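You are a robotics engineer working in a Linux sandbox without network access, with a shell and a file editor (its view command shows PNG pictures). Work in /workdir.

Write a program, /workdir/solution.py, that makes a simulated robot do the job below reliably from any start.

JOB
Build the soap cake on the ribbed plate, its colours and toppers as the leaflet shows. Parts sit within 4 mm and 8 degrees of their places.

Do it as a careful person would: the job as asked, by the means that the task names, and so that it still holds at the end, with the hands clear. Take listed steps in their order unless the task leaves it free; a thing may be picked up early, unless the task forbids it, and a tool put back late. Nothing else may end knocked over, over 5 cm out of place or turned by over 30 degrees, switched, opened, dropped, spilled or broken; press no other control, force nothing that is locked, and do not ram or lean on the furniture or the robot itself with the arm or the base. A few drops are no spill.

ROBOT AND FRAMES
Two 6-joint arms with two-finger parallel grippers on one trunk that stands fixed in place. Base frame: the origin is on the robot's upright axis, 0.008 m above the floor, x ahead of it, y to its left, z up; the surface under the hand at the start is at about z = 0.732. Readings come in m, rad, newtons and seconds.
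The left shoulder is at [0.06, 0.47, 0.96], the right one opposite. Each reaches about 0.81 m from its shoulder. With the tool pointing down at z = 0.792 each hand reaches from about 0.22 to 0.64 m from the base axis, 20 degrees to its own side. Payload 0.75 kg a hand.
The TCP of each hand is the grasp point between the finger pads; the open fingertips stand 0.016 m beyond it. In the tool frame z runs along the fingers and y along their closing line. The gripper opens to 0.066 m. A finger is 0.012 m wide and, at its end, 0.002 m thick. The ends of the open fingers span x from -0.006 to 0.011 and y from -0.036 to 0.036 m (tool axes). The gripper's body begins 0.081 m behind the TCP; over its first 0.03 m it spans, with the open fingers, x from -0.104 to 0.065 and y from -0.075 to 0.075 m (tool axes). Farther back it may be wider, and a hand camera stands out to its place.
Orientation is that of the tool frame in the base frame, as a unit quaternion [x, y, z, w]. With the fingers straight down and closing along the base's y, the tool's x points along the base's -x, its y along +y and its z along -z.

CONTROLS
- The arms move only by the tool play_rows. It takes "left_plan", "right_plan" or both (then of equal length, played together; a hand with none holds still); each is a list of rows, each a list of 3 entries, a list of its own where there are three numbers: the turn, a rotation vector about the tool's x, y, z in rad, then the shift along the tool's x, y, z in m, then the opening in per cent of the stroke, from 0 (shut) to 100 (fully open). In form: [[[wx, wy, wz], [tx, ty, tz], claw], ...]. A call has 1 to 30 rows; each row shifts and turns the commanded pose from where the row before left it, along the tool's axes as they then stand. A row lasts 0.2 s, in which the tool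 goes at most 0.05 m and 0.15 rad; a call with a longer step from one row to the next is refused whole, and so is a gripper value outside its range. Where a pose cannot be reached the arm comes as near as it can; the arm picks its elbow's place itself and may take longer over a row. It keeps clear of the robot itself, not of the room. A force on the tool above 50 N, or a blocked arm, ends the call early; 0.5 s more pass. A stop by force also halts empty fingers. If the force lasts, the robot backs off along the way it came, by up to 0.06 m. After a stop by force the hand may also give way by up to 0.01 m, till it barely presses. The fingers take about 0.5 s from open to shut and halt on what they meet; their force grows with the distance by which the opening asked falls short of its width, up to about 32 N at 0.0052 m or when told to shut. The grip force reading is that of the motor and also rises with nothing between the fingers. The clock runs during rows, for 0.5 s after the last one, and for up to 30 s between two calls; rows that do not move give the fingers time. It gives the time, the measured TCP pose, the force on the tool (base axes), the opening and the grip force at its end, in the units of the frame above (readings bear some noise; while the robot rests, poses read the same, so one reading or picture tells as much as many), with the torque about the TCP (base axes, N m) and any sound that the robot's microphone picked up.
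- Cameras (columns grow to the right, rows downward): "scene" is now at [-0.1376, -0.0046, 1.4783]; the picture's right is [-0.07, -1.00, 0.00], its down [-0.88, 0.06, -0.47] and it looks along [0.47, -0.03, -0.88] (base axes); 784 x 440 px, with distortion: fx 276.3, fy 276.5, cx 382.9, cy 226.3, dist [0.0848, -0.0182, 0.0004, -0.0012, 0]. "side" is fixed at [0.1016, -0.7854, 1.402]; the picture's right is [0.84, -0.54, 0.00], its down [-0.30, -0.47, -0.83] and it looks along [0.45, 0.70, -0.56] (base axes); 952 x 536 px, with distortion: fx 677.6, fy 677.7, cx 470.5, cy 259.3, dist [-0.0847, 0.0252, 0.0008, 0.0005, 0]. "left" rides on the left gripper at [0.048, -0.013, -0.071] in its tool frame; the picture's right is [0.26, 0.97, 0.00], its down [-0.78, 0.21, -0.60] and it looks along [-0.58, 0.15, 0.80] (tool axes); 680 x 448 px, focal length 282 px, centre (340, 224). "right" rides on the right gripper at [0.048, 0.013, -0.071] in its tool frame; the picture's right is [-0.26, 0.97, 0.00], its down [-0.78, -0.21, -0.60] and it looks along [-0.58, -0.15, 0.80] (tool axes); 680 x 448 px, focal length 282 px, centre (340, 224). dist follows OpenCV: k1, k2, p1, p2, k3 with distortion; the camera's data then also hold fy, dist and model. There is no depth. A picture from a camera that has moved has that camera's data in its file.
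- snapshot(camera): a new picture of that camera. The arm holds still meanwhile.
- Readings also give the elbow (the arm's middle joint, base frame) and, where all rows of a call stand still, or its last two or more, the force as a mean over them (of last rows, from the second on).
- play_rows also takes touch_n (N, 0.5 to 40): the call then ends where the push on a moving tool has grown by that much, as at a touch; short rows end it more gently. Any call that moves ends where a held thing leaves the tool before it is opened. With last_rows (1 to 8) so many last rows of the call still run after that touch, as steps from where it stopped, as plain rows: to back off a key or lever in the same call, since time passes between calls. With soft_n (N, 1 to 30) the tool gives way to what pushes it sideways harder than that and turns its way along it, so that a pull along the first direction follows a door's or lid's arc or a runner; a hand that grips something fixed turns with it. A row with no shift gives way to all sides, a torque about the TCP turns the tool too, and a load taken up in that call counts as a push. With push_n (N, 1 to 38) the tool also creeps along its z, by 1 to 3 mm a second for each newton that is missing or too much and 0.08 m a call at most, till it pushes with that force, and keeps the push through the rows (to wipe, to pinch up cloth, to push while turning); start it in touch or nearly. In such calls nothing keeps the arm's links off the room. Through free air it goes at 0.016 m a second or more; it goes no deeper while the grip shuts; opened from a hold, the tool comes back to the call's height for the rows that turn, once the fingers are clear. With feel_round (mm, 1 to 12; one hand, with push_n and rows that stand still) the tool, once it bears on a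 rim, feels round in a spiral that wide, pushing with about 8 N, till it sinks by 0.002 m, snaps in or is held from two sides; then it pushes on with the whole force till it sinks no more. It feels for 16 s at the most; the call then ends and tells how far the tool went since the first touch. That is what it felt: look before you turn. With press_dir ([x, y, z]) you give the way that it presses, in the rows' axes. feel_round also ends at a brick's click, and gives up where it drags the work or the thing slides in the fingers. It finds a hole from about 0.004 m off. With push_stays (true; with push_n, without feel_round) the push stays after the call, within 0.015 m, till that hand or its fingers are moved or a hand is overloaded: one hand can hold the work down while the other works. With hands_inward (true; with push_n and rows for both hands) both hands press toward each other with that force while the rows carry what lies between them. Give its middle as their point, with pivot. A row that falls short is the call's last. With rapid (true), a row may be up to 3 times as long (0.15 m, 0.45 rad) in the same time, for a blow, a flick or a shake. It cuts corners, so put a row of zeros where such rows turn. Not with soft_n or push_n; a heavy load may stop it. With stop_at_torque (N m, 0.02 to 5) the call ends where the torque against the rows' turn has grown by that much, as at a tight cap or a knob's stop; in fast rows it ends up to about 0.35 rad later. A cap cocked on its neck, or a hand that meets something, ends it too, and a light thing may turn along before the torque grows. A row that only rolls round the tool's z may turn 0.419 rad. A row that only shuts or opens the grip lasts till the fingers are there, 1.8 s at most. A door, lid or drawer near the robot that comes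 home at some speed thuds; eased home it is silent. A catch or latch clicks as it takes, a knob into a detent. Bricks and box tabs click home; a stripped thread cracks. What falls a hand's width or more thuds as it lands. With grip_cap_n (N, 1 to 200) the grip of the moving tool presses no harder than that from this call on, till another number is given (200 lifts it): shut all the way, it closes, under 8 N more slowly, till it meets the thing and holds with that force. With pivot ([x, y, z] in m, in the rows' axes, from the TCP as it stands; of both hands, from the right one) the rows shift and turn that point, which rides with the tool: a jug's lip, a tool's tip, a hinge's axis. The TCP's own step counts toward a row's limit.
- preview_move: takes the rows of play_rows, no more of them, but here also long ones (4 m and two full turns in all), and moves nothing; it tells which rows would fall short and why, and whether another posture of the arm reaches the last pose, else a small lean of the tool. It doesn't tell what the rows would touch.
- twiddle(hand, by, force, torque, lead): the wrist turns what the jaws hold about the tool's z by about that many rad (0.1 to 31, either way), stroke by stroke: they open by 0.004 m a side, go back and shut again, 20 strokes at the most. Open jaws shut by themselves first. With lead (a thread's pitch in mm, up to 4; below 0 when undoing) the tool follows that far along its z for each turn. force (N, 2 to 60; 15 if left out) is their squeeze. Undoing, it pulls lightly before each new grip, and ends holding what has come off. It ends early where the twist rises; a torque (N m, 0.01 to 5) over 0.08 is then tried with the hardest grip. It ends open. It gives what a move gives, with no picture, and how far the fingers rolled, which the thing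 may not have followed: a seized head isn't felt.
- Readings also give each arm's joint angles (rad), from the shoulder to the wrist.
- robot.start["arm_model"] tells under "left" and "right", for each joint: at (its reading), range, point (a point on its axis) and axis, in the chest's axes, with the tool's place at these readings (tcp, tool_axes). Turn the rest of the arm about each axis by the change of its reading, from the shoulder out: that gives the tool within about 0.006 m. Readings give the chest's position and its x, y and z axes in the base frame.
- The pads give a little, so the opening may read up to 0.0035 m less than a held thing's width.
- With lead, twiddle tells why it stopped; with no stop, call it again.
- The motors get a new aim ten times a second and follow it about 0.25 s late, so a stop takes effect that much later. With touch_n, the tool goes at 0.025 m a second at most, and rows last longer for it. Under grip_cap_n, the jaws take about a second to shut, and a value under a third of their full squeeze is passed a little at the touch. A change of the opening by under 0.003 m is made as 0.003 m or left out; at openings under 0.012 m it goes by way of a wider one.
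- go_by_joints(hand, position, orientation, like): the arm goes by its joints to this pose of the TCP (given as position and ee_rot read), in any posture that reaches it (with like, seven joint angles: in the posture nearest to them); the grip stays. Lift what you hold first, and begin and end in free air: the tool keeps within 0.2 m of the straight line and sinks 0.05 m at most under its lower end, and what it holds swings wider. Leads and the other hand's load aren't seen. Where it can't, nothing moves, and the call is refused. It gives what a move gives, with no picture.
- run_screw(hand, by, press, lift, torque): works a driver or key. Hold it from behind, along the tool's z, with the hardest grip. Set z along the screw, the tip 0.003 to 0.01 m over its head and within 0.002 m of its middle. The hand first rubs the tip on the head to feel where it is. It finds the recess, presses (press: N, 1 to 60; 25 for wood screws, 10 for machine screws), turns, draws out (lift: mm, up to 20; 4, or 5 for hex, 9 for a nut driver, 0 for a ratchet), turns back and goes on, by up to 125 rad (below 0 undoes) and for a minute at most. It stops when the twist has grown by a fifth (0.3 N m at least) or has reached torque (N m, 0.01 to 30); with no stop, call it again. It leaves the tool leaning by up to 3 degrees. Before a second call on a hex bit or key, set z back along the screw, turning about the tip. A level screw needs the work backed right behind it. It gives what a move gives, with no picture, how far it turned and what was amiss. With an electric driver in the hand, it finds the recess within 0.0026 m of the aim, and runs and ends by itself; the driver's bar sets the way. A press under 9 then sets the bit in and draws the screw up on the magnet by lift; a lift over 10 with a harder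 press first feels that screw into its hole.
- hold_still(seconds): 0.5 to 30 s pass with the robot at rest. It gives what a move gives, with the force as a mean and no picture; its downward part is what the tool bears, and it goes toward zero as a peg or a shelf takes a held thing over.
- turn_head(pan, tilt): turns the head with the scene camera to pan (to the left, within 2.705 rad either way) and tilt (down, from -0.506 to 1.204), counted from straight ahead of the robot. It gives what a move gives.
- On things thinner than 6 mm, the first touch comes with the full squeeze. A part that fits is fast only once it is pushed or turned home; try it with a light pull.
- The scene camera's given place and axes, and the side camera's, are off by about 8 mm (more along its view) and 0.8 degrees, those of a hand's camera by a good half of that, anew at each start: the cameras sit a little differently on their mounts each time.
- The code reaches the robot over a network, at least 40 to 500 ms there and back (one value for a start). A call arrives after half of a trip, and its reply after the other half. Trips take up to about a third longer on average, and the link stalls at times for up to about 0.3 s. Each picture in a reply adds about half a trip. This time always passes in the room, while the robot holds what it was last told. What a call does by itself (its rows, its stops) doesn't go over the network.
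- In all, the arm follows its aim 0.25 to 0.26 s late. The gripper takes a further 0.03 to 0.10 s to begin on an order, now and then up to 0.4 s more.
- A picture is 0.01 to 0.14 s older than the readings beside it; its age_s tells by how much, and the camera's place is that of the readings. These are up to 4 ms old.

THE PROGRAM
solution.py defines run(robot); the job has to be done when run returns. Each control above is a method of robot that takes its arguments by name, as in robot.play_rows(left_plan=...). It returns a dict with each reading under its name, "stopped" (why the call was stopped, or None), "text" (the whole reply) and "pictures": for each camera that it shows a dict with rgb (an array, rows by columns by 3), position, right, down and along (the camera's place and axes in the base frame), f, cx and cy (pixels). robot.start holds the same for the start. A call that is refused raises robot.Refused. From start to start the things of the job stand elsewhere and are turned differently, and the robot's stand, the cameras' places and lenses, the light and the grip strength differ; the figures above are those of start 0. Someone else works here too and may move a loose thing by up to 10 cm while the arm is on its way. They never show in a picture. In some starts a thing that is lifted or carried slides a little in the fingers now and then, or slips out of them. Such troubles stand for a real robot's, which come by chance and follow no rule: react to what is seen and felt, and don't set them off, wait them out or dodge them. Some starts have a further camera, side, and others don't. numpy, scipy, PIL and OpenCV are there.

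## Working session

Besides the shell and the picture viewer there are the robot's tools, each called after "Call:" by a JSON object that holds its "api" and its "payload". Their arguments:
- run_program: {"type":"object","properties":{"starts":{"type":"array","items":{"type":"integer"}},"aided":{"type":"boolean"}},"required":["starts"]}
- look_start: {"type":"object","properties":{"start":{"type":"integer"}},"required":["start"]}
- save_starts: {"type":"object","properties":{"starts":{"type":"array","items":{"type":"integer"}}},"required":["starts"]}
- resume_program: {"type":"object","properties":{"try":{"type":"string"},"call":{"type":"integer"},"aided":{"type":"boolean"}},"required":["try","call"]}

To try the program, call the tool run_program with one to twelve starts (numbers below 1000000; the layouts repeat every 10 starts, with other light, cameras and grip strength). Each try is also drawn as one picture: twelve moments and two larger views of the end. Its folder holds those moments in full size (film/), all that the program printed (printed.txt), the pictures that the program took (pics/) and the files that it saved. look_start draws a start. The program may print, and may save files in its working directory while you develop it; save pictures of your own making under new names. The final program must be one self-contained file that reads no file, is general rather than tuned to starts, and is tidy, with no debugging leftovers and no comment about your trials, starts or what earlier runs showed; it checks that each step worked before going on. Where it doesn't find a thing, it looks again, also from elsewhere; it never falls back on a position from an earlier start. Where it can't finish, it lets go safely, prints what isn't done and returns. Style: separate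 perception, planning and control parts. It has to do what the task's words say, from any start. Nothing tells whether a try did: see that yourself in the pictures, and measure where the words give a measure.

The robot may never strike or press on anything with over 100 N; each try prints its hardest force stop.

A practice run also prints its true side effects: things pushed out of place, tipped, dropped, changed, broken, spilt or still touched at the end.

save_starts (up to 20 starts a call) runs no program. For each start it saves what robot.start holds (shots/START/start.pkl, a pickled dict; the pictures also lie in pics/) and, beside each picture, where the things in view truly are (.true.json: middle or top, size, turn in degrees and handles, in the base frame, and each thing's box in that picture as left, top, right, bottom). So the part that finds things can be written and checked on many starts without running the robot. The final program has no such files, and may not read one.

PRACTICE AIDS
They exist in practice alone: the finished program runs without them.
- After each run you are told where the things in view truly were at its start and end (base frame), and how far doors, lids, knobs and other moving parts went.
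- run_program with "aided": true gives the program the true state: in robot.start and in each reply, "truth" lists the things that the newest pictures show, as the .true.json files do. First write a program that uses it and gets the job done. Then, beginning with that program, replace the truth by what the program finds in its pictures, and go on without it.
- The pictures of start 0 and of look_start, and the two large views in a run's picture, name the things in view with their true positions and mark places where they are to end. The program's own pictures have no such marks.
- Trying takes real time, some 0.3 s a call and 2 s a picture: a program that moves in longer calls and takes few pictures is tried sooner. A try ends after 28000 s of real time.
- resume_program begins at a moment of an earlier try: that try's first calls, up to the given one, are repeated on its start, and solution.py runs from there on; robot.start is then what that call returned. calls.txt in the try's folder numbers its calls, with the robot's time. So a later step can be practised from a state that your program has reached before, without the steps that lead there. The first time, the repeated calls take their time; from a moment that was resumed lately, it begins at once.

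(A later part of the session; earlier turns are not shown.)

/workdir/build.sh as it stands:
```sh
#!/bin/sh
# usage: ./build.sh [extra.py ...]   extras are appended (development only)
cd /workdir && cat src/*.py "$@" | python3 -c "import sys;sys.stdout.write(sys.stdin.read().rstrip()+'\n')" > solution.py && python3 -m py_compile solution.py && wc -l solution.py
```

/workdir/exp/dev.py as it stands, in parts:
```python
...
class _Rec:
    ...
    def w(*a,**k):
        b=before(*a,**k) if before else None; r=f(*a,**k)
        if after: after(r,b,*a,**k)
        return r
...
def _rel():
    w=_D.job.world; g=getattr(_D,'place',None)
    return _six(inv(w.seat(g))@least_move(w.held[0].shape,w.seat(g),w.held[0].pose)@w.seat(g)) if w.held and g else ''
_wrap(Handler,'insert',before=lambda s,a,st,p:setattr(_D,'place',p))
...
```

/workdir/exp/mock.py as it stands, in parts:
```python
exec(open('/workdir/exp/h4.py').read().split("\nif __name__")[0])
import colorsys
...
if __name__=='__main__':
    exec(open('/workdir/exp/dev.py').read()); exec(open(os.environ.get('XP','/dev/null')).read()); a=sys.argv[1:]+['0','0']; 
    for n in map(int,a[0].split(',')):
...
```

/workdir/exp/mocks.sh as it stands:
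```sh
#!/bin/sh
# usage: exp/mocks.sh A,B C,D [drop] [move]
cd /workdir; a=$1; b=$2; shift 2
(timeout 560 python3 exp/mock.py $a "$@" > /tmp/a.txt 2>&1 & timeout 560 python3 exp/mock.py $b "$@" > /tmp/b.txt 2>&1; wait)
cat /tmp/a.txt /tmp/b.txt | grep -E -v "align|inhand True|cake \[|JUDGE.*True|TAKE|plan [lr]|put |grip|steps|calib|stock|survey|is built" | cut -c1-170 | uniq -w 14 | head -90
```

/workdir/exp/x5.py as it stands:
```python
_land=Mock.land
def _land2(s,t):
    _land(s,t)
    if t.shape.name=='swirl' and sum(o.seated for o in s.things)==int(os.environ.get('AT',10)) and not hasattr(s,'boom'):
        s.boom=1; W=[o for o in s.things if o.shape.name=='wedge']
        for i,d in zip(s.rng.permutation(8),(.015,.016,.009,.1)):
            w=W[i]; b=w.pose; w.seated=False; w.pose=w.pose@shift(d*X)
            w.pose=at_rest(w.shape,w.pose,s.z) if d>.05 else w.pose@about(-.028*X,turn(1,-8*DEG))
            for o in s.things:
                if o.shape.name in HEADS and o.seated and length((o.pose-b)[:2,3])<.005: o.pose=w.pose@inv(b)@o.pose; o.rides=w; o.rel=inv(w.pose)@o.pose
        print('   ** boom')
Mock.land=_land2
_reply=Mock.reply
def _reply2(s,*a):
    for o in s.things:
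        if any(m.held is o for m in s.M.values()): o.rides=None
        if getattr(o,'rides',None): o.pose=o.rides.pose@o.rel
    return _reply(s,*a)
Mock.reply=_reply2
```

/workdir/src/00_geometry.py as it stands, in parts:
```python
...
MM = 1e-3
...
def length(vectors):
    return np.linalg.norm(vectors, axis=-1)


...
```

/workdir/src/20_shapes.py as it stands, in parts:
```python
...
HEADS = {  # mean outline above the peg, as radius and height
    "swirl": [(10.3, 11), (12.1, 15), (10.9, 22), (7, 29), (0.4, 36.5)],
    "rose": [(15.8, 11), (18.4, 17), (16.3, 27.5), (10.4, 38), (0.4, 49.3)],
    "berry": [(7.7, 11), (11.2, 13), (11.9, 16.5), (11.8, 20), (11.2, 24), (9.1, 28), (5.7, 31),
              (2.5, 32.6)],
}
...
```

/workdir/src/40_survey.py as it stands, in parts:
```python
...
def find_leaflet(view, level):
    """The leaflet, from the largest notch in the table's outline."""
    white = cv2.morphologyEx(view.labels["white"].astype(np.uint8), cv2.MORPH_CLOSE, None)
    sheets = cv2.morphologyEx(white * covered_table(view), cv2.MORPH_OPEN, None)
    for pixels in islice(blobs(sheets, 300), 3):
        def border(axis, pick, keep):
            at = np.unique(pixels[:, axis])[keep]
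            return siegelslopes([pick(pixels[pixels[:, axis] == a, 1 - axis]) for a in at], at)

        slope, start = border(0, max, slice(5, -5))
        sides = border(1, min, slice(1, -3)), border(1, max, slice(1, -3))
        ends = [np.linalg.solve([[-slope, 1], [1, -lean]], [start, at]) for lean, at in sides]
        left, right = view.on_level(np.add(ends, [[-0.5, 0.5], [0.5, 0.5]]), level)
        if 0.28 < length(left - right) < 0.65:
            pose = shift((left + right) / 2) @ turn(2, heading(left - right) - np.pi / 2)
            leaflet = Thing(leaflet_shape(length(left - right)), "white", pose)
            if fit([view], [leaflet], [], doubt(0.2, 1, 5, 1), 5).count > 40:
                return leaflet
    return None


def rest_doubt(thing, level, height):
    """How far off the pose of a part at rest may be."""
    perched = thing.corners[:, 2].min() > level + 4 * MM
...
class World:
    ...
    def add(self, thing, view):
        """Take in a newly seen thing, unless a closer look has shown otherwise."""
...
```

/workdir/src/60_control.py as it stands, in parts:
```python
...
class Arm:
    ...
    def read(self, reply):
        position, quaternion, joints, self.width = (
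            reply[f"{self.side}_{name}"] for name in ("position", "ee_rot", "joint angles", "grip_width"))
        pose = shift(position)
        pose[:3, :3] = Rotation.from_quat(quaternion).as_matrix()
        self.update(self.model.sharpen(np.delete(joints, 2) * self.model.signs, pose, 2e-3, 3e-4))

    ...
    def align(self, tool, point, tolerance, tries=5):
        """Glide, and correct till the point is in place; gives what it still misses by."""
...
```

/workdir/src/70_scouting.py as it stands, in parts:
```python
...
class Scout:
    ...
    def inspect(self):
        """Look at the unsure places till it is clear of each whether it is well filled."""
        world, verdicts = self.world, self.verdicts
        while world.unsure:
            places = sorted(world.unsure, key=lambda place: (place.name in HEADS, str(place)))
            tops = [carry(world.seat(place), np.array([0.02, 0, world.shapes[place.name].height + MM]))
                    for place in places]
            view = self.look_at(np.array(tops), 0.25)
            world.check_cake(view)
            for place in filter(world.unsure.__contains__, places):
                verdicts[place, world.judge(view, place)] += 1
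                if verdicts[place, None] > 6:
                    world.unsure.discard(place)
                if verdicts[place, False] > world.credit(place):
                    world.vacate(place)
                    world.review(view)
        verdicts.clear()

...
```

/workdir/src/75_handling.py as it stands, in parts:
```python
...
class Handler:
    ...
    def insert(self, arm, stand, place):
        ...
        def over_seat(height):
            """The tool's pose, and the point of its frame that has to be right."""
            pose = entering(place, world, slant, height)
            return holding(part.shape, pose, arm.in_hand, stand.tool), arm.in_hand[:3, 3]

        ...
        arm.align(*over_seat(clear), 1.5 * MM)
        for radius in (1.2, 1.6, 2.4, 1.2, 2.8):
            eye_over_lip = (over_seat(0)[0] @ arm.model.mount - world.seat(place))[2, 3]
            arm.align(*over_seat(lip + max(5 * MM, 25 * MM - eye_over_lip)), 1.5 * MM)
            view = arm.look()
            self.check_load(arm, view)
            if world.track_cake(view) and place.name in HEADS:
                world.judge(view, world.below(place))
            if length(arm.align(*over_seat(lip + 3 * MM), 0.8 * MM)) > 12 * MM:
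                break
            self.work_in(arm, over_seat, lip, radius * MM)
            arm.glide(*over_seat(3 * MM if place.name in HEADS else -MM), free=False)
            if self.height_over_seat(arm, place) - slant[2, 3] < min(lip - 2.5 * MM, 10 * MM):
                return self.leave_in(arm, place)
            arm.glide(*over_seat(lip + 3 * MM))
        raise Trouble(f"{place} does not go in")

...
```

```bash
cd /workdir && cat src/30_fitting.py
```

```text
# =============================================================================
# Perception: pictures, and laying shapes on them
# =============================================================================

COLOURS = {  # hue in degrees, and the range of saturation, under white light
    "white": (40, 0, 0.03), "pink": (338, 0.2, 0.33), "red": (350, 0.5, 0.75),
    "purple": (258, 0.22, 0.42), "yellow": (50, 0.4, 0.65), "green": (90, 0.23, 0.42),
    "brown": (18, 0.24, 0.42), "wood": (34, 0.32, 0.45),
}


def tint_of(rgb):
    """Hue and saturation as one complex number."""
    return (rgb @ np.exp(2j * np.pi / 3 * np.arange(3)).astype(np.complex64)) / (rgb.max(-1) + 6)


def unlikeness(tint, hue, least, most):
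    aligned = tint * np.complex64(np.exp(-1j * hue * DEG))
    return np.abs(aligned - aligned.real.clip(least, most))


def grown(mask, pixels):
    return cv2.dilate(mask.astype(np.uint8), None, iterations=pixels) > 0


def camera_pose(picture):
    pose = shift(picture["position"])
    axes = np.column_stack([picture["right"], picture["down"], picture["along"]])
    pose[:3, :3] = Rotation.from_matrix(axes).as_matrix()
    return pose


class Camera:
    """A camera without distortion in a known pose; a hand's camera unless told otherwise."""

    def __init__(self, pose, f=282, centre=(340, 224), size=(680, 448), fingers=None):
        self.pose, self.f, self.centre, self.size = pose, f, np.subtract(centre, 0.5), np.array(size)
        self.fingers = [fingers] if fingers else []

    @property
    def eye(self):
        return self.pose[:3, 3]

    def project(self, points):
        local = (points - self.eye) @ self.pose[:3, :3]
        return local[..., :2] / np.maximum(local[..., 2:], 2 * MM) * self.f + self.centre

    def rays(self, pixels):
        flat = (np.asarray(pixels, float) - self.centre) / self.f
        return flat @ self.pose[:3, :2].T + self.pose[:3, 2]

    def on_level(self, pixels, height):
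        rays = self.rays(pixels)
        return self.eye + rays * (height - self.eye[2]) / np.minimum(rays[..., 2:], -1e-3)

    def frames(self, pixels, border=3):
        return ((pixels > border) & (pixels < self.size - 1 - border)).all(-1)

    def shows(self, points, others=(), margin=2 * MM):
        shown = self.frames(self.project(points))
        for other in [*self.fingers, *others]:
            shown[shown] = ~other.hides(self.eye, points[shown], margin)
        return shown


class View(Camera):
    """A picture, freed of distortion and colour cast."""

    def __init__(self, picture, pose, light=None, fingers=None):
        self.raw = np.asarray(picture["rgb"])
        super().__init__(pose, picture["f"], (picture["cx"], picture["cy"]), self.raw.shape[1::-1],
                         fingers)
        if "dist" in picture:
            lens, plain = (np.array([[self.f, 0, self.centre[0]], [0, fy, self.centre[1]],
                                     [0, 0, 1]]) for fy in (picture["fy"], self.f))
            self.raw = cv2.undistort(self.raw, lens, np.array(picture["dist"]), None, plain)
        if light is not None:
            self.balance(light)

    def balance(self, light):
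        """Light is how white things and the table look to this camera."""
        self.light = white, table = np.array(light, np.float32)
        gains = white.max() / white
        self.rgb = cv2.GaussianBlur(np.minimum(self.raw * gains, 255), (0, 0), 0.7)
        tint = tint_of(table * gains)
        self.colours = {**COLOURS, "table": (np.angle(tint) / DEG, abs(tint), 2 * abs(tint))}

    def raw_at(self, points):
        column, row = self.project(points[self.shows(points, margin=6 * MM)]).round().astype(int).T
        return cv2.blur(self.raw, (3, 3))[row, column].astype(float)

    @cached_property
    def labels(self):
        """Where each colour shows; a pixel between two colours counts for both."""
        tint = tint_of(self.rgb)
        unlike = np.array([unlikeness(tint, *look) for look in self.colours.values()])
        likely = unlike <= unlike.min(0) + 0.04 * (abs(tint) > 0.22)
        level = self.rgb.max(2)
        table = np.median(np.r_[level[likely[-1]], 150])
        clear = (level * (1 + 2 * abs(tint)) > 0.5 * table) & ~self.mask(self.fingers)
        labels = dict(zip(self.colours, likely & clear))
        fringe = grown(labels["table"], 2) & ~labels["table"]       # where blur turns red to pink
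        labels["red"] |= grown(labels["red"], 1) & fringe
        return labels

    def sample(self, pixels):
        pixels = pixels.astype(np.float32).reshape(len(pixels), -1, 2)
        return cv2.remap(self.rgb, pixels, None, cv2.INTER_CUBIC, borderMode=cv2.BORDER_REPLICATE)

    def outlines(self, thing):
        return [cv2.convexHull(self.project(carry(thing.pose, solid.corners)).astype(np.float32))
                for solid in thing.shape.solids]

    def mask(self, things, grow=0):
        mask = np.zeros(self.size[::-1], np.uint8)
        for thing in things:
            if ((thing.corners - self.eye) @ self.pose[:3, 2]).max() > 10 * MM:
                for outline in self.outlines(thing):
                    cv2.fillConvexPoly(mask, outline.round().astype(np.int32), 1)
        return grown(mask, grow)


def measure_light(views, middle, radius):
    """How white things and the table look, from a stretch of table that has the plate in it."""
    spots = np.random.default_rng(0).uniform(-radius, radius, (6000, 3)) * [1, 1, 0] + middle
    seen = np.vstack([view.raw_at(spots) for view in views])
    clipped = seen.max(1) > 242
    if np.count_nonzero(~clipped) < 300:
        raise Trouble("the table is out of view")
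    seen, glare = seen[~clipped], min(clipped.mean(), 0.45)
    level, blue = seen.min(1), (seen[:, 2] - seen[:, 0]) / (seen.max(1) + 20)
    table = np.median(seen[np.argsort(blue)[len(blue) // 2:]], axis=0)
    # Under glare only the plate's shaded parts tell, and they are duller than its blue ribs.
    pale = level >= np.interp(0.67 - 0.4 * glare, [0, 1], [table.min(), np.percentile(level, 99)])
    return np.median(seen[pale & (blue <= np.percentile(blue[pale], 60 - 80 * glare))], axis=0), table


def doubt(tilt, yaw, across, up):
    """Covariance of a pose, from degrees and millimetres."""
    return np.diag(np.r_[np.array([tilt, tilt, yaw]) * DEG, np.array([across, across, up]) * MM]) ** 2


def find_edges(view, pixels, normals, signs, colour, reach):
    """How far along each normal the wanted edge lies, in pixels; NaN where there is none."""
    steps = np.arange(-np.ceil(reach.max()) - 2, np.ceil(reach.max()) + 2.1, 0.5)
    line = view.sample(pixels[:, None] + normals[:, None] * steps[:, None]).clip(0)
    change = line[:, 2:] - line[:, :-2]
    slope = length(change - 0.6 * change.mean(2, keepdims=True))
    before, peak, after = slope[:, 2:-4], slope[:, 3:-3], slope[:, 4:-2]
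    look = view.colours[colour]
    like = (1 - unlikeness(tint_of(line), *look) / (0.25 + 0.5 * look[1])).clip(0)
    inner, outer, light = like[:, :-8], like[:, 8:], np.log(line.max(2) + 10)
    paint, darker = (inner - outer - 0.15) * inner, light[:, :-8] - light[:, 8:]
    contrast = np.choose(signs[:, None], [paint, darker - 0.08, (inner + outer > 1.5) * (peak - 2.0),
                                          np.maximum(paint, (abs(darker) - 0.08) * inner ** 2),
                                          np.maximum(paint, (darker - 0.12) * inner ** 2 / 2)])
    steps = steps[4:-4]
    score = np.sqrt(contrast.clip(0) * peak) * (peak >= before) * (peak > after)
    score *= (1.5 - (steps / reach[:, None]) ** 2) * (np.abs(steps) <= reach[:, None])
    best = np.arange(len(pixels)), score.argmax(1)
    bend = np.minimum(before[best] - 2 * peak[best] + after[best], -1e-6)
    offset = steps[best[1]] + 0.25 * (before[best] - after[best]) / bend
    return np.where(score[best] > 0, offset, np.nan)


def match_edges(view, thing, others, reach):
    """Points on a thing's edges, with their pull on it, their miss and its usual size."""
    edges = thing.shape.edges_from(carry(inv(thing.pose), view.eye))
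    points = carry(thing.pose, edges["point"])
    nearer = points + 3 * MM * unit(view.eye - points)
    shown = view.shows(nearer, [other for other in others if other is not thing], 1.0 * MM)
    edges, points = edges[shown], points[shown]
    if not shown.any():
        return points, points, np.zeros(0), np.zeros(0), np.zeros(0)
    pixels = view.project(points)
    along, outward = (view.project(carry(thing.pose, edges["point"] + 1e-4 * unit(edges[way])))
                      - pixels for way in ("along", "outward"))
    normals = unit(along[:, ::-1] * [1, -1])
    normals *= np.where((normals * outward).sum(1, keepdims=True) < 0, -1, 1)
    zoom = view.f / ((points - view.eye) @ view.pose[:3, 2])
    noise = np.hypot(0.35, edges["rough"] * zoom)
    if thing.shape.name in HEADS and thing.seen_from < 0.3:
        before_wall = unit(points - view.eye)[:, 2] > -0.33
        edges["sign"][before_wall & (thing.colour == "white")] = FAINT
        for other in [*view.fingers, *others]:
            if other.colour == thing.colour and other is not thing:
                edges["sign"][other.hides(view.eye, points + unit(points - view.eye), 0)] = FAINT
    miss = find_edges(view, pixels, normals, edges["sign"], thing.colour, reach + 2 * noise)
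    recede = -(normals * (pixels - view.centre)).sum(1) / view.f
    pull = np.column_stack([normals, recede]) @ view.pose[:3, :3].T * zoom[:, None]
    return points, pull, miss, noise, edges["sign"]


@dataclass
class Fit:
    shown: int              # edge points in view
    count: int              # how many of them lie on an edge of the picture
    closeness: float        # their share, weighted by how well they do, to choose between like poses
    hole: float             # their share for the hole's rim alone; 1 if it is out of view
    doubt: np.ndarray

    @property
    def support(self):
        return self.count / self.shown

    @property
    def good(self):
        return self.support > 0.55 and self.count >= 12


def fit(views, things, others, prior, reach=6):
    """Move things, as one body, till their edges lie on those of the pictures."""
    pivot, poses = things[0].centre, [thing.pose for thing in things]
    stiffness, moved = inv(prior), np.zeros(6)
    for reach in np.r_[np.geomspace(reach, 1.5, 3 + int(reach) // 3), 1.5]:
        matches = [match_edges(view, thing, others, reach) for view in views for thing in things]
        points, pull, miss, noise, signs = (np.concatenate(part) for part in zip(*matches))
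        rates = np.hstack([np.cross(points - pivot - moved[3:], pull), pull])
        found, miss, step = np.isfinite(miss), np.nan_to_num(miss), np.zeros(6)
        for _ in range(4):
            rest = (miss - rates @ step) / (0.4 * reach + 2 * noise)
            weighted = rates.T * found / (2 * noise * (1 + rest ** 2)) ** 2
            sureness = weighted @ rates + stiffness
            step = np.linalg.solve(sureness, weighted @ miss - stiffness @ moved)
        moved += step
        for thing, pose in zip(things, poses):
            thing.pose = about(pivot, twist(moved)) @ pose
    close = found * (1 - ((miss - rates @ step) / (0.5 + 2 * noise)) ** 2).clip(0)
    close, rim = close[signs != CREASE], close[signs == SHADE] > 0
    shown = max(len(close), 1)
    return Fit(shown, np.count_nonzero(close), close.sum() / shown,
               rim.mean() if len(rim) > 5 else 1.0, inv(sureness))


def best_fit(views, things, others, guesses, prior, reach, enough=0.55, plenty=0.8):
    """Fit from several guesses, each a move with a weight; tells whether any of them matched."""
    before = best = [thing.pose for thing in things]
    best_worth, matched = 0, False
    for move, weight in guesses:
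        for thing, pose in zip(things, before):
            thing.pose = move @ pose
        result = fit(views, things, others, prior, reach)
        worth = weight * result.closeness * result.shown / (result.shown + 15)
        if result.count >= 12 and worth > best_worth:
            best, best_worth, matched = [thing.pose for thing in things], worth, result.support > enough
            if weight * result.support > plenty:
                break
    for thing, pose in zip(things, best if matched else before):
        thing.pose = pose
    return matched


def slide(view, thing, evidence, reach, halo=5):
    """Where near its place in the picture a thing's silhouette covers the evidence best.

    Evidence is 1 for the thing's colour, -1 for the table and 0 for what tells nothing.
    Colour in a halo round the silhouette, so many 32nds of its size wide, counts against it.
    Gives the pixel of the thing's centre, and a score of at most 1.
    """
    outlines = view.outlines(thing)
    low, high = np.vstack(outlines).min((0, 1)), np.vstack(outlines).max((0, 1))
    zoom = 32 / np.sqrt(np.prod(high - low))
    low, high = low - (halo + 1) / zoom, high + (halo + 1) / zoom
    inside = np.zeros(np.ceil((high - low) * zoom).astype(int)[::-1], np.float32)
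    for outline in outlines:
        cv2.fillConvexPoly(inside, ((outline - low) * zoom * 16).astype(np.int32), 1, shift=4)
    around = cv2.dilate(inside, None, iterations=halo) - cv2.dilate(inside, None)
    room = int(reach * zoom) + 1
    crop = np.column_stack([np.eye(2) * zoom, room - low * zoom])
    patch = cv2.warpAffine(evidence, crop, [n + 2 * room for n in inside.shape[::-1]])
    scores = (cv2.matchTemplate(patch, inside, cv2.TM_CCORR)
              - cv2.matchTemplate(patch.clip(0), around, cv2.TM_CCORR))
    _, score, _, best = cv2.minMaxLoc(scores)
    return view.project(thing.centre) + (np.array(best) - room) / zoom, score / inside.sum()
```

```bash
cd /workdir && python3 - <<'E'
import sys; sys.path.insert(0,'/workdir/exp'); from ed import *
sub('40','''            return None
        if not (result.good and length(miss[3:]) < 4 * MM''','''            return None
        if place in self.built and result.support > 0.8 and length(miss[3:5]) > 6 * MM:
            self.built[place].seen_from = np.inf    # it has plainly moved since the earlier looks
            self.unsure.add(place)
        if not (result.good and length(miss[3:]) < 4 * MM''')
sub('70','if verdicts[place, None] > 6:','if verdicts[place, None] > 6 + 2 * verdicts[place, False]:')
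sub('75','''            if length(arm.align(*over_seat(lip + 3 * MM), 0.8 * MM)) > 12 * MM:''','''            if world.unsure or length(arm.align(*over_seat(lip + 3 * MM), 0.8 * MM)) > 12 * MM:''')
s=open('exp/dev.py').read()
s=s.replace("if w.held and g else ''","if w.held and g and (g.name not in HEADS or any(o.slot==g.slot and o.name not in HEADS for o in w.built)) else ''")
open('exp/dev.py','w').write(s)
E
XP=exp/x5.py exp/mocks.sh 3 5
```

```text
   !! hand hits -3.2 320
   ** boom
[442]   JUDGE wedge 2 False [ 0.3  0.1  0.4  2.2 -1.3  0.2] sup 0.08 50
Looking again: the pink wedge in slot 2 does not seem to sit right.
[460]   JUDGE wedge 2 False [ 0.6 -0.3 -0.9 -0.6 -2.2  0.9] sup 0.17 35
[463]   JUDGE wedge 2 False [-2.1  0.1  2.7 -0.2  2.9 -1.5] sup 0.39 44
[468]   JUDGE wedge 2 False [ 0.  -0.4 -0.3 -3.1 -0.1 -1.3] sup 0.33 30
[470]   JUDGE wedge 2 False [-0.4 -0.  -0.  -1.4  1.4 -0.9] sup 0.33 36
[475]   JUDGE wedge 2 False [ 0.3  0.   0.9  3.4 -1.4  0.1] sup 0.06 63
[480]   JUDGE wedge 2 False [ 0.1 -0.7  0.  -3.7 -0.4 -1.1] sup 0.23 30
[482]   JUDGE wedge 4 False [-0.2 -8.5 -0.  14.8 -0.3  4.5] sup 0.98 91
   !! hand hits -3.3 517
[519]   plan None
[710]   JUDGE wedge 7 False [ 0.1 -7.7 -0.   8.5 -0.2  4.1] sup 0.97 29
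   ** fell ('red', 'berry') [ 0.592 -0.148  0.75 ] 64.0
[718]   JUDGE berry 7 False [ 0.  0. -0.  0. -0.  0.] sup 0.00 37
[723]   JUDGE berry 7 False [ 0. -0. -0.  0.  0.  0.] sup 0.00 36
[725]   JUDGE berry 7 False [ 0. -0.  0. -0.  0.  0.] sup 0.00 37
[730]   JUDGE berry 7 False [-0. -0. -0. -0.  0.  0.] sup 0.00 40
[756]   JUDGE wedge 7 False [ 0.  -8.  -0.2  8.6 -0.1  4. ] sup 1.00 51
   ** fell ('red', 'berry') [ 0.642 -0.156  0.75 ] 94.0
[766]   JUDGE berry 7 False [-0.   0.   0.   0.4  0.6  0. ] sup 0.03 36
[771]   JUDGE berry 7 False [-0. -0.  0. -0.  0. -0.] sup 0.00 36
[776]   JUDGE berry 7 False [-0. -0. -0.  0. -0.  0.] sup 0.00 40
[778]   JUDGE berry 7 False [ 0. -0.  0. -0.  0. -0.] sup 0.00 39
[802]   JUDGE wedge 7 False [ 0.  -7.9 -0.2  8.7 -0.2  4. ] sup 1.00 54
   ** fell ('red', 'berry') [ 0.377 -0.08   0.754] 0.0
[809]   JUDGE berry 7 False [-0.   0.   0.   0.6  0.8  0. ] sup 0.03 36
[812]   JUDGE berry 7 False [-0.  0. -0.  0. -0.  0.] sup 0.00 40
[817]   JUDGE berry 7 False [-0. -0. -0.  0. -0.  0.] sup 0.00 37
[822]   JUDGE berry 7 False [ 0. -0. -0.  0.  0. -0.] sup 0.00 40
[897]   JUDGE wedge 7 False [ 0.1 -7.8 -0.   8.6 -0.1  4.1] sup 1.00 31
   ** fell ('red', 'berry') [ 0.609 -0.173  0.754] 0.0
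[905]   JUDGE berry 7 False [ 0.   0.   0.   0.2 -1.7 -1. ] sup 0.03 37
[907]   JUDGE berry 7 False [ 0. -0. -0.  0.  0.  0.] sup 0.00 40
[912]   JUDGE berry 7 False [0. 0. 0. 0. 0. 0.] sup 0.00 37
[917]   JUDGE berry 7 False [-0. -0. -0.  0. -0.  0.] sup 0.00 40
[934]   JUDGE wedge 7 False [ 0.1 -7.8 -0.   8.6 -0.1  4.1] sup 1.00 32
   ** fell ('red', 'berry') [ 0.474 -0.211  0.754] 0.0
[941]   JUDGE berry 7 False [ 0.  -0.  -0.  -0.3 -0.6 -0.3] sup 0.03 37
[943]   JUDGE berry 7 False [-0. -0. -0.  0. -0.  0.] sup 0.00 40
[945]   JUDGE berry 7 False [-0.  0.  0.  0.  0.  0.] sup 0.00 40
[947]   JUDGE berry 7 False [ 0.  0.  0. -0.  0.  0.] sup 0.00 40
[971]   JUDGE wedge 7 False [ 0.  -7.8  0.1  8.5 -0.1  3.9] sup 1.00 30
   ** fell ('red', 'berry') [ 0.367 -0.175  0.75 ] 94.0
[980]   JUDGE berry 7 False [-0.1  0.1 -0.   2.4  1.9  1.1] sup 0.03 37
[982]   JUDGE berry 7 False [ 0. -0.  0. -0.  0.  0.] sup 0.00 40
[987]   JUDGE berry 7 False [-0.  0. -0. -0.  0. -0.] sup 0.00 37
[989]   JUDGE berry 7 False [-0. -0. -0. -0.  0.  0.] sup 0.00 37
[1023]   JUDGE wedge 7 False [ 0.  -7.9 -0.2  8.6 -0.1  4. ] sup 0.98 53
   ** fell ('red', 'berry') [ 0.621 -0.223  0.75 ] 94.0
[1030]   JUDGE berry 7 False [-0.  0. -0.  0.  0.  0.] sup 0.00 36
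[1033]   JUDGE berry 7 False [-0. -0.  0.  0. -0. -0.] sup 0.00 40
[1035]   JUDGE berry 7 False [-0.  0.  0.  0.  0.  0.] sup 0.00 40
[1039]   JUDGE berry 7 False [-0.  0.  0.  0. -0.  0.] sup 0.00 37
[1065]   JUDGE wedge 7 False [ 0.1 -7.9 -0.2  8.6 -0.1  4. ] sup 1.00 64
   ** fell ('red', 'berry') [ 0.607 -0.134  0.75 ] 64.0
[1073]   JUDGE berry 7 False [ 0.  -0.  -0.  -0.2 -0.3 -0. ] sup 0.03 36
[1076]   JUDGE berry 7 False [-0.  0.  0.  0.  0.  0.] sup 0.00 40
[1078]   JUDGE berry 7 False [ 0. -0. -0.  0.  0.  0.] sup 0.00 40
[1080]   JUDGE berry 7 False [-0.  0.  0.  0.  0.  0.] sup 0.00 36
[1137]   JUDGE wedge 7 False [ 0.1 -7.8  0.   8.5 -0.   4.1] sup 1.00 33
   ** fell ('red', 'berry') [ 0.585 -0.181  0.754] 0.0
[1145]   JUDGE berry 7 False [-0.  0.  0.  0.  0.  0.] sup 0.00 36
[1147]   JUDGE berry 7 False [-0. -0. -0.  0. -0.  0.] sup 0.00 40
[1149]   JUDGE berry 7 False [-0.  0. -0.  0.  0.  0.] sup 0.00 40
[1154]   JUDGE berry 7 False [-0.1  0.4 -0.   3.6  1.6  3.1] sup 0.24 37
[1176]   JUDGE wedge 7 False [ 0.1 -7.9 -0.   8.6 -0.1  4.1] sup 1.00 35
   ** fell ('red', 'berry') [ 0.578 -0.215  0.75 ] 64.0
[1185]   JUDGE berry 7 False [ 0.  0.  0.  0. -0.  0.] sup 0.00 36
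[1190]   JUDGE berry 7 False [ 0. -0.  0.  0.  0.  0.] sup 0.00 36
[1195]   JUDGE berry 7 False [ 0. -0. -0.  0. -0.  0.] sup 0.00 40
[1197]   JUDGE berry 7 False [ 0.   0.  -0.   0.5 -0.6 -0.3] sup 0.03 36
[1220]   JUDGE wedge 7 False [ 0.1 -7.9 -0.2  8.7 -0.1  4.1] sup 1.00 63
   ** fell ('red', 'berry') [ 0.588 -0.154  0.75 ] 94.0
[1227]   JUDGE berry 7 False [-0.  0. -0.  0. -0.  0.] sup 0.00 37
[1229]   JUDGE berry 7 False [-0. -0. -0.  0. -0.  0.] sup 0.00 40
[1231]   JUDGE berry 7 False [ 0. -0. -0.  0. -0.  0.] sup 0.00 40
[1233]   JUDGE berry 7 False [-0. -0. -0. -0.  0.  0.] sup 0.00 40
[1288]   JUDGE wedge 7 False [ 0.3 -7.6  0.2  8.4  0.1  4.1] sup 1.00 30
   ** fell ('red', 'berry') [ 0.528 -0.245  0.75 ] 94.0
[1296]   JUDGE berry 7 False [-0.  0. -0. -0.  0.  0.] sup 0.00 37
[1298]   JUDGE berry 7 False [ 0.  0.  0. -0.  0.  0.] sup 0.00 40
[1300]   JUDGE berry 7 False [ 0. -0. -0.  0.  0.  0.] sup 0.00 40
[1302]   JUDGE berry 7 False [-0. -0. -0.  0.  0.  0.] sup 0.00 40
[1331]   JUDGE wedge 7 False [ 0.  -7.9 -1.5  8.4 -1.8  4. ] sup 0.98 48
   ** fell ('red', 'berry') [ 0.575 -0.182  0.753] 130.0
[1338]   JUDGE berry 7 False [ 0.1 -0.1  0.  -0.4 -0.9 -0.4] sup 0.15 33
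[1341]   JUDGE berry 7 False [ 0. -0.  0. -0.  0.  0.] sup 0.00 40
[1343]   JUDGE berry 7 False [-0.  0.  0. -0.  0. -0.] sup 0.00 40
```

```bash
cd /workdir && python3 - <<'E'
import sys; sys.path.insert(0,'/workdir/exp'); from ed import *
sub('40','length(miss[3:5]) > 6 * MM:','length((part.pose - seat)[:2, 3]) > 6 * MM:')
E
XP=exp/x5.py exp/mocks.sh 3 5 | grep -v JUDGE
```

```text
   !! hand hits -3.2 320
   ** boom
Looking again: the pink wedge in slot 2 does not seem to sit right.
   !! hand hits -3.3 517
[519]   plan None
Looking again: the red berry in slot 7 does not go in.
Looking again: the red berry in slot 7 does not go in.
[749]   plan None
[754]   plan None
[963] cpu 195
== start 3 seated 18 calls 964 snaps 275 202
   ** boom
Looking again: the cake is not where it was, or not as it was.
[468]   plan None
[470]   plan None
[850] cpu 167
== start 5 seated 18 calls 851 snaps 251 173
```

```bash
cd /workdir && exp/mocks.sh 1 7 0.1 0.1 | grep -v JUDGE; ./build.sh exp/dev.py; cp -r src bak/src_i
```

```text
   ** moved ('white', 'plate') [-0.032 -0.006  0.   ] [ 0.486 -0.019  0.751]
   ** fell ('pink', 'wedge') [0.454 0.193 0.768] 180.0
[151] STOP it left the tool
Looking again: the left arm was stopped: it left the tool.
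   ** moved ('purple', 'wedge') [ 0.012 -0.034  0.   ] [0.365 0.224 0.768]
   ** fell ('pink', 'wedge') [0.48  0.17  0.768] 180.0
[170] STOP it left the tool
Looking again: the left arm was stopped: it left the tool.
   ** fell ('pink', 'wedge') [0.45  0.278 0.768] 0.0
[193] STOP it left the tool
Looking again: the left arm was stopped: it left the tool.
   ** moved ('brown', 'core') [0.033 0.039 0.   ] [ 0.762 -0.459  0.776]
   ** fell ('pink', 'wedge') [0.46  0.271 0.765] 90.0
[212] STOP it left the tool
Looking again: the left arm was stopped: it left the tool.
   ** moved ('white', 'plate') [-0.039  0.023  0.   ] [ 0.412 -0.017  0.751]
Looking again: the cake is not where it was, or not as it was.
   ** fell ('pink', 'wedge') [ 0.329 -0.276  0.768] 180.0
[240] STOP it left the tool
Looking again: the right arm was stopped: it left the tool.
   ** moved ('white', 'swirl') [ 0.084 -0.048  0.   ] [0.695 0.221 0.764]
Looking again: the wedge is not where it was seen.
   ** moved ('white', 'plate') [0.072 0.013 0.   ] [ 0.484 -0.004  0.751]
Looking again: the cake is not where it was, or not as it was.
   ** moved ('white', 'plate') [ 0.055 -0.032  0.   ] [ 0.495 -0.052  0.751]
   ** fell ('pink', 'wedge') [0.471 0.257 0.768] 180.0
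[316] STOP it left the tool
Looking again: the left arm was stopped: it left the tool.
   ** fell ('pink', 'wedge') [0.462 0.252 0.768] 0.0
[339] STOP it left the tool
Looking again: the left arm was stopped: it left the tool.
   ** moved ('white', 'swirl') [-0.078  0.     0.   ] [0.62  0.183 0.764]
   ** moved ('white', 'plate') [0.047 0.04  0.   ] [ 0.542 -0.012  0.751]
   ** fell ('pink', 'wedge') [0.491 0.217 0.768] 180.0
[365] STOP it left the tool
Looking again: the left arm was stopped: it left the tool.
   ** fell ('pink', 'wedge') [0.431 0.229 0.768] 180.0
[397] STOP it left the tool
Looking again: the left arm was stopped: it left the tool.
   ** moved ('green', 'wedge') [-0.085  0.031  0.   ] [ 0.53  -0.264  0.768]
   ** fell ('pink', 'wedge') [0.442 0.245 0.768] 0.0
[421] STOP it left the tool
Looking again: the left arm was stopped: it left the tool.
   ** moved ('brown', 'core') [-0.007  0.041  0.   ] [ 0.755 -0.418  0.776]
   ** fell ('pink', 'wedge') [0.463 0.24  0.765] 90.0
[446] STOP it left the tool
Looking again: the left arm was stopped: it left the tool.
   ** fell ('pink', 'wedge') [0.457 0.249 0.768] 0.0
[476] STOP it left the tool
Looking again: the left arm was stopped: it left the tool.
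Stopping: there is no headway after many tries. Not done: the pink wedge in slot 2, the pink wedge in slot 6, the purple wedge in slot 3, the purple wedge in slot 7, the 
[481] cpu 86
== start 1 seated 0 calls 482 snaps 130 89
   ** moved ('white', 'swirl') [ 0.096 -0.017  0.   ] [ 0.732 -0.264  0.756]
Looking again: the wedge is not where it was seen.
   ** fell ('pink', 'wedge') [ 0.586 -0.056  0.76 ] 0.0
[108] STOP it left the tool
Looking again: the right arm was stopped: it left the tool.
   ** moved ('pink', 'wedge') [-0.    -0.056  0.   ] [ 0.667 -0.161  0.76 ]
   ** fell ('pink', 'wedge') [ 0.615 -0.06   0.76 ] 0.0
[127] STOP it left the tool
Looking again: the right arm was stopped: it left the tool.
   ** fell ('pink', 'wedge') [ 0.57  -0.062  0.76 ] 180.0
[149] STOP it left the tool
Looking again: the right arm was stopped: it left the tool.
   ** fell ('pink', 'wedge') [ 0.547 -0.08   0.76 ] 180.0
[171] STOP it left the tool
Looking again: the right arm was stopped: it left the tool.
   ** moved ('green', 'wedge') [-0.08   0.014  0.   ] [0.304 0.212 0.76 ]
Looking again: the wedge seems to lie differently at each look.
   ** moved ('white', 'plate') [-0.007 -0.038  0.   ] [ 0.431 -0.014  0.741]
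Looking again: the wedge seems to lie differently at each look.
   ** moved ('green', 'wedge') [-0.    -0.051  0.   ] [0.304 0.161 0.76 ]
Looking again: the wedge seems to lie differently at each look.
   ** moved ('white', 'swirl') [-0.031 -0.018  0.   ] [0.445 0.465 0.756]
Looking again: the wedge seems to lie differently at each look.
   ** moved ('red', 'berry') [0.038 0.032 0.   ] [0.515 0.228 0.754]
Looking again: the wedge seems to lie differently at each look.
   ** moved ('white', 'swirl') [0.    0.086 0.   ] [0.445 0.552 0.756]
Looking again: the wedge seems to lie differently at each look.
2822 solution.py
```

Call:
{"api": "run_program", "payload": {"starts": [44,54,40,41,42,43,45,46,47,48,49]}}

```text
start 44: the program ran to its end; ended at 2158 s after 732 calls; force stops 0; side effects: none; picture: runs/020_start44/film.png
truly, at the start (base frame, m): ribbed cake plate middle [0.503, -0.104, 0.742], turned -96.0 degrees; pink soap wedge middle [0.257, -0.356, 0.757], turned 179.0 degrees; soap swirl middle [0.579, 0.351, 0.753], turned -156.0 degrees; purple soap wedge middle [0.371, 0.148, 0.757], turned 45.0 degrees; soap berry middle [0.528, 0.047, 0.751], turned 167.0 degrees; yellow soap wedge middle [0.735, -0.526, 0.757], turned 0.0 degrees; soap swirl middle [0.383, -0.304, 0.753], turned 86.0 degrees; green soap wedge middle [0.554, 0.118, 0.757], turned -75.0 degrees; soap berry middle [0.454, 0.385, 0.751], turned 42.0 degrees; pink soap wedge middle [0.311, -0.043, 0.757], turned -6.0 degrees; soap swirl middle [0.279, -0.425, 0.753], turned 8.0 degrees; purple soap wedge middle [0.75, -0.422, 0.757], turned 73.0 degrees; soap berry middle [0.552, -0.298, 0.751], turned 36.0 degrees; yellow soap wedge middle [0.393, 0.057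, 0.757], turned 89.0 degrees; soap swirl middle [0.653, 0.145, 0.753], turned 138.0 degrees; green soap wedge middle [0.455, -0.268, 0.757], turned -144.0 degrees
truly, at the end (base frame, m): ribbed cake plate middle [0.501, -0.105, 0.742], turned -97.0 degrees; pink soap wedge middle [0.507, -0.049, 0.765], turned 83.0 degrees; soap swirl middle [0.507, -0.047, 0.795], turned 136.0 degrees; purple soap wedge middle [0.535, -0.15, 0.765], turned -52.0 degrees; soap berry middle [0.465, -0.059, 0.793], turned 153.0 degrees; yellow soap wedge middle [0.554, -0.112, 0.765], turned -7.0 degrees; soap swirl middle [0.493, -0.163, 0.795], turned 34.0 degrees; green soap wedge middle [0.543, -0.072, 0.765], turned 38.0 degrees; soap berry middle [0.454, -0.141, 0.793], turned 110.0 degrees; pink soap wedge middle [0.493, -0.161, 0.765], turned -97.0 degrees; soap swirl middle [0.556, -0.113, 0.795], turned -101.0 degrees; purple soap wedge middle [0.466, -0.061, 0.765], turned 128.0 degrees; soap berry middle [0.544, -0.071, 0.793], turned 13.0 degrees; yellow soap wedge middle [0.445, -0.098, 0.765], turned 173.0 degrees; soap swirl middle [0.443, -0.098, 0.795], turned 113.0 degrees; green soap wedge middle [0.456, -0.14, 0.765], turned -142.0 degrees
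                                                                                                                                                                                                                                                                                                                                                                                                                                                                                                                                                                                                                                                                                                                                                                                                                                                                                                                                                                                                                                                                                                                                                                                                                                                                                                                                                                                                                                                                                                                                                                                                                                                                                                                                                                                                                                                                                                                                                                                                                                                                                                                                                                                                                                                                                                                                                                                                                                                                                                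                  
674 the rack of 5 had to be pushed a little. | 730 The cake is built.  calls 732

start 54: the program ran to its end; ended at 2039 s after 729 calls; force stops 0; side effects: none; picture: runs/020_start54/film.png
truly, at the start (base frame, m): ribbed cake plate middle [0.503, -0.104, 0.742], turned -96.0 degrees; pink soap wedge middle [0.257, -0.356, 0.757], turned 179.0 degrees; soap swirl middle [0.579, 0.351, 0.753], turned -156.0 degrees; purple soap wedge middle [0.371, 0.148, 0.757], turned 45.0 degrees; soap berry middle [0.528, 0.047, 0.751], turned 167.0 degrees; yellow soap wedge middle [0.735, -0.526, 0.757], turned 0.0 degrees; soap swirl middle [0.383, -0.304, 0.753], turned 86.0 degrees; green soap wedge middle [0.554, 0.118, 0.757], turned -75.0 degrees; soap berry middle [0.454, 0.385, 0.751], turned 42.0 degrees; pink soap wedge middle [0.311, -0.043, 0.757], turned -6.0 degrees; soap swirl middle [0.279, -0.425, 0.753], turned 8.0 degrees; purple soap wedge middle [0.75, -0.422, 0.757], turned 73.0 degrees; soap berry middle [0.552, -0.298, 0.751], turned 36.0 degrees; yellow soap wedge middle [0.393, 0.057, 0.757], turned 89.0 degrees; soap swirl middle [0.653, 0.145, 0.753], turned 138.0 degrees; green soap wedge middle [0.455, -0.268, 0.757], turned -144.0 degrees
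truly, at the end (base frame, m): ribbed cake plate middle [0.504, -0.104, 0.742], turned -96.0 degrees; pink soap wedge middle [0.51, -0.048, 0.765], turned 83.0 degrees; soap swirl middle [0.509, -0.046, 0.795], turned 136.0 degrees; purple soap wedge middle [0.54, -0.148, 0.765], turned -51.0 degrees; soap berry middle [0.468, -0.058, 0.793], turned 155.0 degrees; yellow soap wedge middle [0.56, -0.11, 0.765], turned -5.0 degrees; soap swirl middle [0.561, -0.11, 0.795], turned -11.0 degrees; green soap wedge middle [0.461, -0.138, 0.765], turned -141.0 degrees; soap berry middle [0.46, -0.139, 0.793], turned 114.0 degrees; pink soap wedge middle [0.499, -0.16, 0.765], turned -96.0 degrees; soap swirl middle [0.498, -0.162, 0.795], turned -55.0 degrees; purple soap wedge middle [0.469, -0.06, 0.765], turned 129.0 degrees; soap berry middle [0.541, -0.149, 0.793], turned 33.0 degrees; yellow soap wedge middle [0.448, -0.097, 0.765], turned 174.0 degrees; soap swirl middle [0.446, -0.097, 0.795], turned 110.0 degrees; green soap wedge middle [0.546, -0.07, 0.765], turned 40.0 degrees
                                                                                                                                                                                                                                                                                                                                                                                                                                                                                                                                                                                                                                                                                                                                                                                                                                                                                                                                                                                                                                                                                                                                                                                                                                                                                                                                                 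                                                                                                                                                                                                                                                                                                                                                                                                                                                                                                                                                                                                                                                                                                                                                                                                                                                                                                                                                                                                                                                                                                                                                                 
670 the rack of 5 had to be pushed a little. | 727 The cake is built.  calls 729

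start 40: the program ran to its end; ended at 2053 s after 748 calls; force stops 0; side effects: none; picture: runs/020_start40/film.png
truly, at the start (base frame, m): ribbed cake plate middle [0.512, -0.065, 0.739], turned -89.0 degrees; pink soap wedge middle [0.456, -0.209, 0.753], turned -86.0 degrees; soap swirl middle [0.408, 0.179, 0.749], turned 99.0 degrees; purple soap wedge middle [0.27, 0.403, 0.753], turned -117.0 degrees; soap berry middle [0.686, 0.168, 0.748], turned -88.0 degrees; yellow soap wedge middle [0.546, -0.209, 0.753], turned -150.0 degrees; soap swirl middle [0.534, -0.344, 0.749], turned -144.0 degrees; green soap wedge middle [0.319, 0.072, 0.753], turned 161.0 degrees; soap berry middle [0.398, 0.384, 0.748], turned -90.0 degrees; pink soap wedge middle [0.217, 0.165, 0.753], turned -130.0 degrees; soap swirl middle [0.315, -0.096, 0.749], turned -64.0 degrees; purple soap wedge middle [0.41, -0.308, 0.753], turned -160.0 degrees; soap berry middle [0.592, -0.301, 0.748], turned 157.0 degrees; yellow soap wedge middle [0.498, 0.161, 0.753], turned -19.0 degrees; soap swirl middle [0.585, 0.368, 0.749], turned 155.0 degrees; green soap wedge middle [0.694, -0.404, 0.753], turned 139.0 degrees
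truly, at the end (base frame, m): ribbed cake plate middle [0.511, -0.067, 0.739], turned -90.0 degrees; pink soap wedge middle [0.511, -0.118, 0.761], turned -89.0 degrees; soap swirl middle [0.457, -0.067, 0.788], turned 163.0 degrees; purple soap wedge middle [0.474, -0.029, 0.761], turned 135.0 degrees; soap berry middle [0.473, -0.105, 0.787], turned -86.0 degrees; yellow soap wedge middle [0.562, -0.067, 0.761], turned 0.0 degrees; soap swirl middle [0.511, -0.12, 0.788], turned -88.0 degrees; green soap wedge middle [0.548, -0.031, 0.761], turned 45.0 degrees; soap berry middle [0.473, -0.028, 0.787], turned -24.0 degrees; pink soap wedge middle [0.511, -0.015, 0.761], turned 89.0 degrees; soap swirl middle [0.565, -0.067, 0.788], turned -4.0 degrees; purple soap wedge middle [0.548, -0.104, 0.761], turned -45.0 degrees; soap berry middle [0.549, -0.03, 0.787], turned -151.0 degrees; yellow soap wedge middle [0.459, -0.067, 0.761], turned -180.0 degrees; soap swirl middle [0.51, -0.012, 0.788], turned 154.0 degrees; green soap wedge middle [0.474, -0.104, 0.761], turned -135.0 degrees
                                                                                                                                                                                                                                                                                                                                                                                                                                                                                                                                                                                                                                                                                                                                                                                                                                                                                                                                                                                                                                                                                                                                                                                                                                                                                                                                          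                                                                                                                                                                                                                                                                                                                                                                                                                                                                                                                                                                                                                                                                                                                                                                                                                                                                                                                                                                                                                                                                                                                                                                                                                       
745 The cake is built.  calls 748

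start 41: the program ran to its end; ended at 1849 s after 687 calls; force stops 0; side effects: none; picture: runs/020_start41/film.png
truly, at the start (base frame, m): ribbed cake plate middle [0.518, -0.013, 0.749], turned 100.0 degrees; pink soap wedge middle [0.348, -0.273, 0.764], turned 91.0 degrees; soap swirl middle [0.698, 0.183, 0.76], turned 147.0 degrees; purple soap wedge middle [0.353, 0.258, 0.764], turned 137.0 degrees; soap berry middle [0.541, 0.229, 0.758], turned 2.0 degrees; yellow soap wedge middle [0.578, -0.185, 0.764], turned 128.0 degrees; soap swirl middle [0.64, -0.489, 0.76], turned 73.0 degrees; green soap wedge middle [0.548, 0.149, 0.764], turned -21.0 degrees; soap berry middle [0.5, 0.455, 0.758], turned -105.0 degrees; pink soap wedge middle [0.446, 0.182, 0.764], turned -97.0 degrees; soap swirl middle [0.444, -0.274, 0.76], turned -48.0 degrees; purple soap wedge middle [0.321, -0.159, 0.764], turned 140.0 degrees; soap berry middle [0.757, -0.337, 0.758], turned 171.0 degrees; yellow soap wedge middle [0.331, 0.107, 0.764], turned 99.0 degrees; soap swirl middle [0.611, 0.269, 0.76], turned -87.0 degrees; green soap wedge middle [0.615, -0.295, 0.764], turned -19.0 degrees
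truly, at the end (base frame, m): ribbed cake plate middle [0.514, -0.011, 0.749], turned 101.0 degrees; pink soap wedge middle [0.523, -0.063, 0.771], turned -79.0 degrees; soap swirl middle [0.567, 0.001, 0.799], turned 86.0 degrees; purple soap wedge middle [0.47, 0.019, 0.771], turned 146.0 degrees; soap berry middle [0.483, -0.055, 0.798], turned -46.0 degrees; yellow soap wedge middle [0.463, -0.02, 0.771], turned -170.0 degrees; soap swirl middle [0.461, -0.02, 0.799], turned 143.0 degrees; green soap wedge middle [0.544, 0.034, 0.771], turned 56.0 degrees; soap berry middle [0.545, 0.035, 0.798], turned 144.0 degrees; pink soap wedge middle [0.505, 0.041, 0.771], turned 100.0 degrees; soap swirl middle [0.523, -0.065, 0.799], turned 45.0 degrees; purple soap wedge middle [0.557, -0.041, 0.771], turned -34.0 degrees; soap berry middle [0.558, -0.042, 0.798], turned -139.0 degrees; yellow soap wedge middle [0.566, 0.0, 0.771], turned 11.0 degrees; soap swirl middle [0.505, 0.043, 0.799], turned -137.0 degrees; green soap wedge middle [0.484, -0.053, 0.771], turned -124.0 degrees
                                                                                                                                                                                                                                                                                                                                                                                                                                                                                                                                                                                                                                                                                                                                                                                                                                                                                                                                                                                                                                                                                                                                                                                                                                                                                                                                                 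                                                                                                                                                                                                                                                                                                                                                                                                                                                                                                                                                                                                                                                                                                                                                                                                                                                                                                                                                                                                                                                                                                                                                                                                                
685 The cake is built.  calls 687

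start 42: the program ran to its end; ended at 1926 s after 705 calls; force stops 0; side effects: none; picture: runs/020_start42/film.png
truly, at the start (base frame, m): ribbed cake plate middle [0.512, -0.018, 0.753], turned -87.0 degrees; pink soap wedge middle [0.575, -0.179, 0.768], turned 166.0 degrees; soap swirl middle [0.454, 0.15, 0.764], turned -31.0 degrees; purple soap wedge middle [0.279, 0.284, 0.768], turned -144.0 degrees; soap berry middle [0.328, 0.361, 0.762], turned 120.0 degrees; yellow soap wedge middle [0.361, 0.109, 0.768], turned -176.0 degrees; soap swirl middle [0.786, -0.437, 0.764], turned -124.0 degrees; green soap wedge middle [0.557, 0.169, 0.768], turned 84.0 degrees; soap berry middle [0.639, 0.141, 0.762], turned 64.0 degrees; pink soap wedge middle [0.4, 0.221, 0.768], turned -91.0 degrees; soap swirl middle [0.369, -0.142, 0.764], turned 65.0 degrees; purple soap wedge middle [0.578, -0.265, 0.768], turned -159.0 degrees; soap berry middle [0.342, -0.323, 0.762], turned 0.0 degrees; yellow soap wedge middle [0.553, 0.467, 0.768], turned 85.0 degrees; soap swirl middle [0.711, 0.284, 0.764], turned 100.0 degrees; green soap wedge middle [0.478, -0.46, 0.768], turned 73.0 degrees
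truly, at the end (base frame, m): ribbed cake plate middle [0.509, -0.015, 0.753], turned -86.0 degrees; pink soap wedge middle [0.513, -0.069, 0.776], turned -86.0 degrees; soap swirl middle [0.506, 0.042, 0.805], turned 0.0 degrees; purple soap wedge middle [0.468, 0.021, 0.776], turned 139.0 degrees; soap berry middle [0.471, -0.056, 0.803], turned -153.0 degrees; yellow soap wedge middle [0.564, -0.01, 0.776], turned 4.0 degrees; soap swirl middle [0.566, -0.009, 0.805], turned -46.0 degrees; green soap wedge middle [0.545, 0.027, 0.776], turned 49.0 degrees; soap berry middle [0.547, 0.029, 0.803], turned 50.0 degrees; pink soap wedge middle [0.506, 0.04, 0.776], turned 94.0 degrees; soap swirl middle [0.506, -0.075, 0.817], turned -6.0 degrees; purple soap wedge middle [0.55, -0.05, 0.776], turned -41.0 degrees; soap berry middle [0.467, 0.023, 0.803], turned -73.0 degrees; yellow soap wedge middle [0.456, -0.018, 0.776], turned -176.0 degrees; soap swirl middle [0.454, -0.017, 0.805], turned 59.0 degrees; green soap wedge middle [0.473, -0.055, 0.776], turned -131.0 degrees
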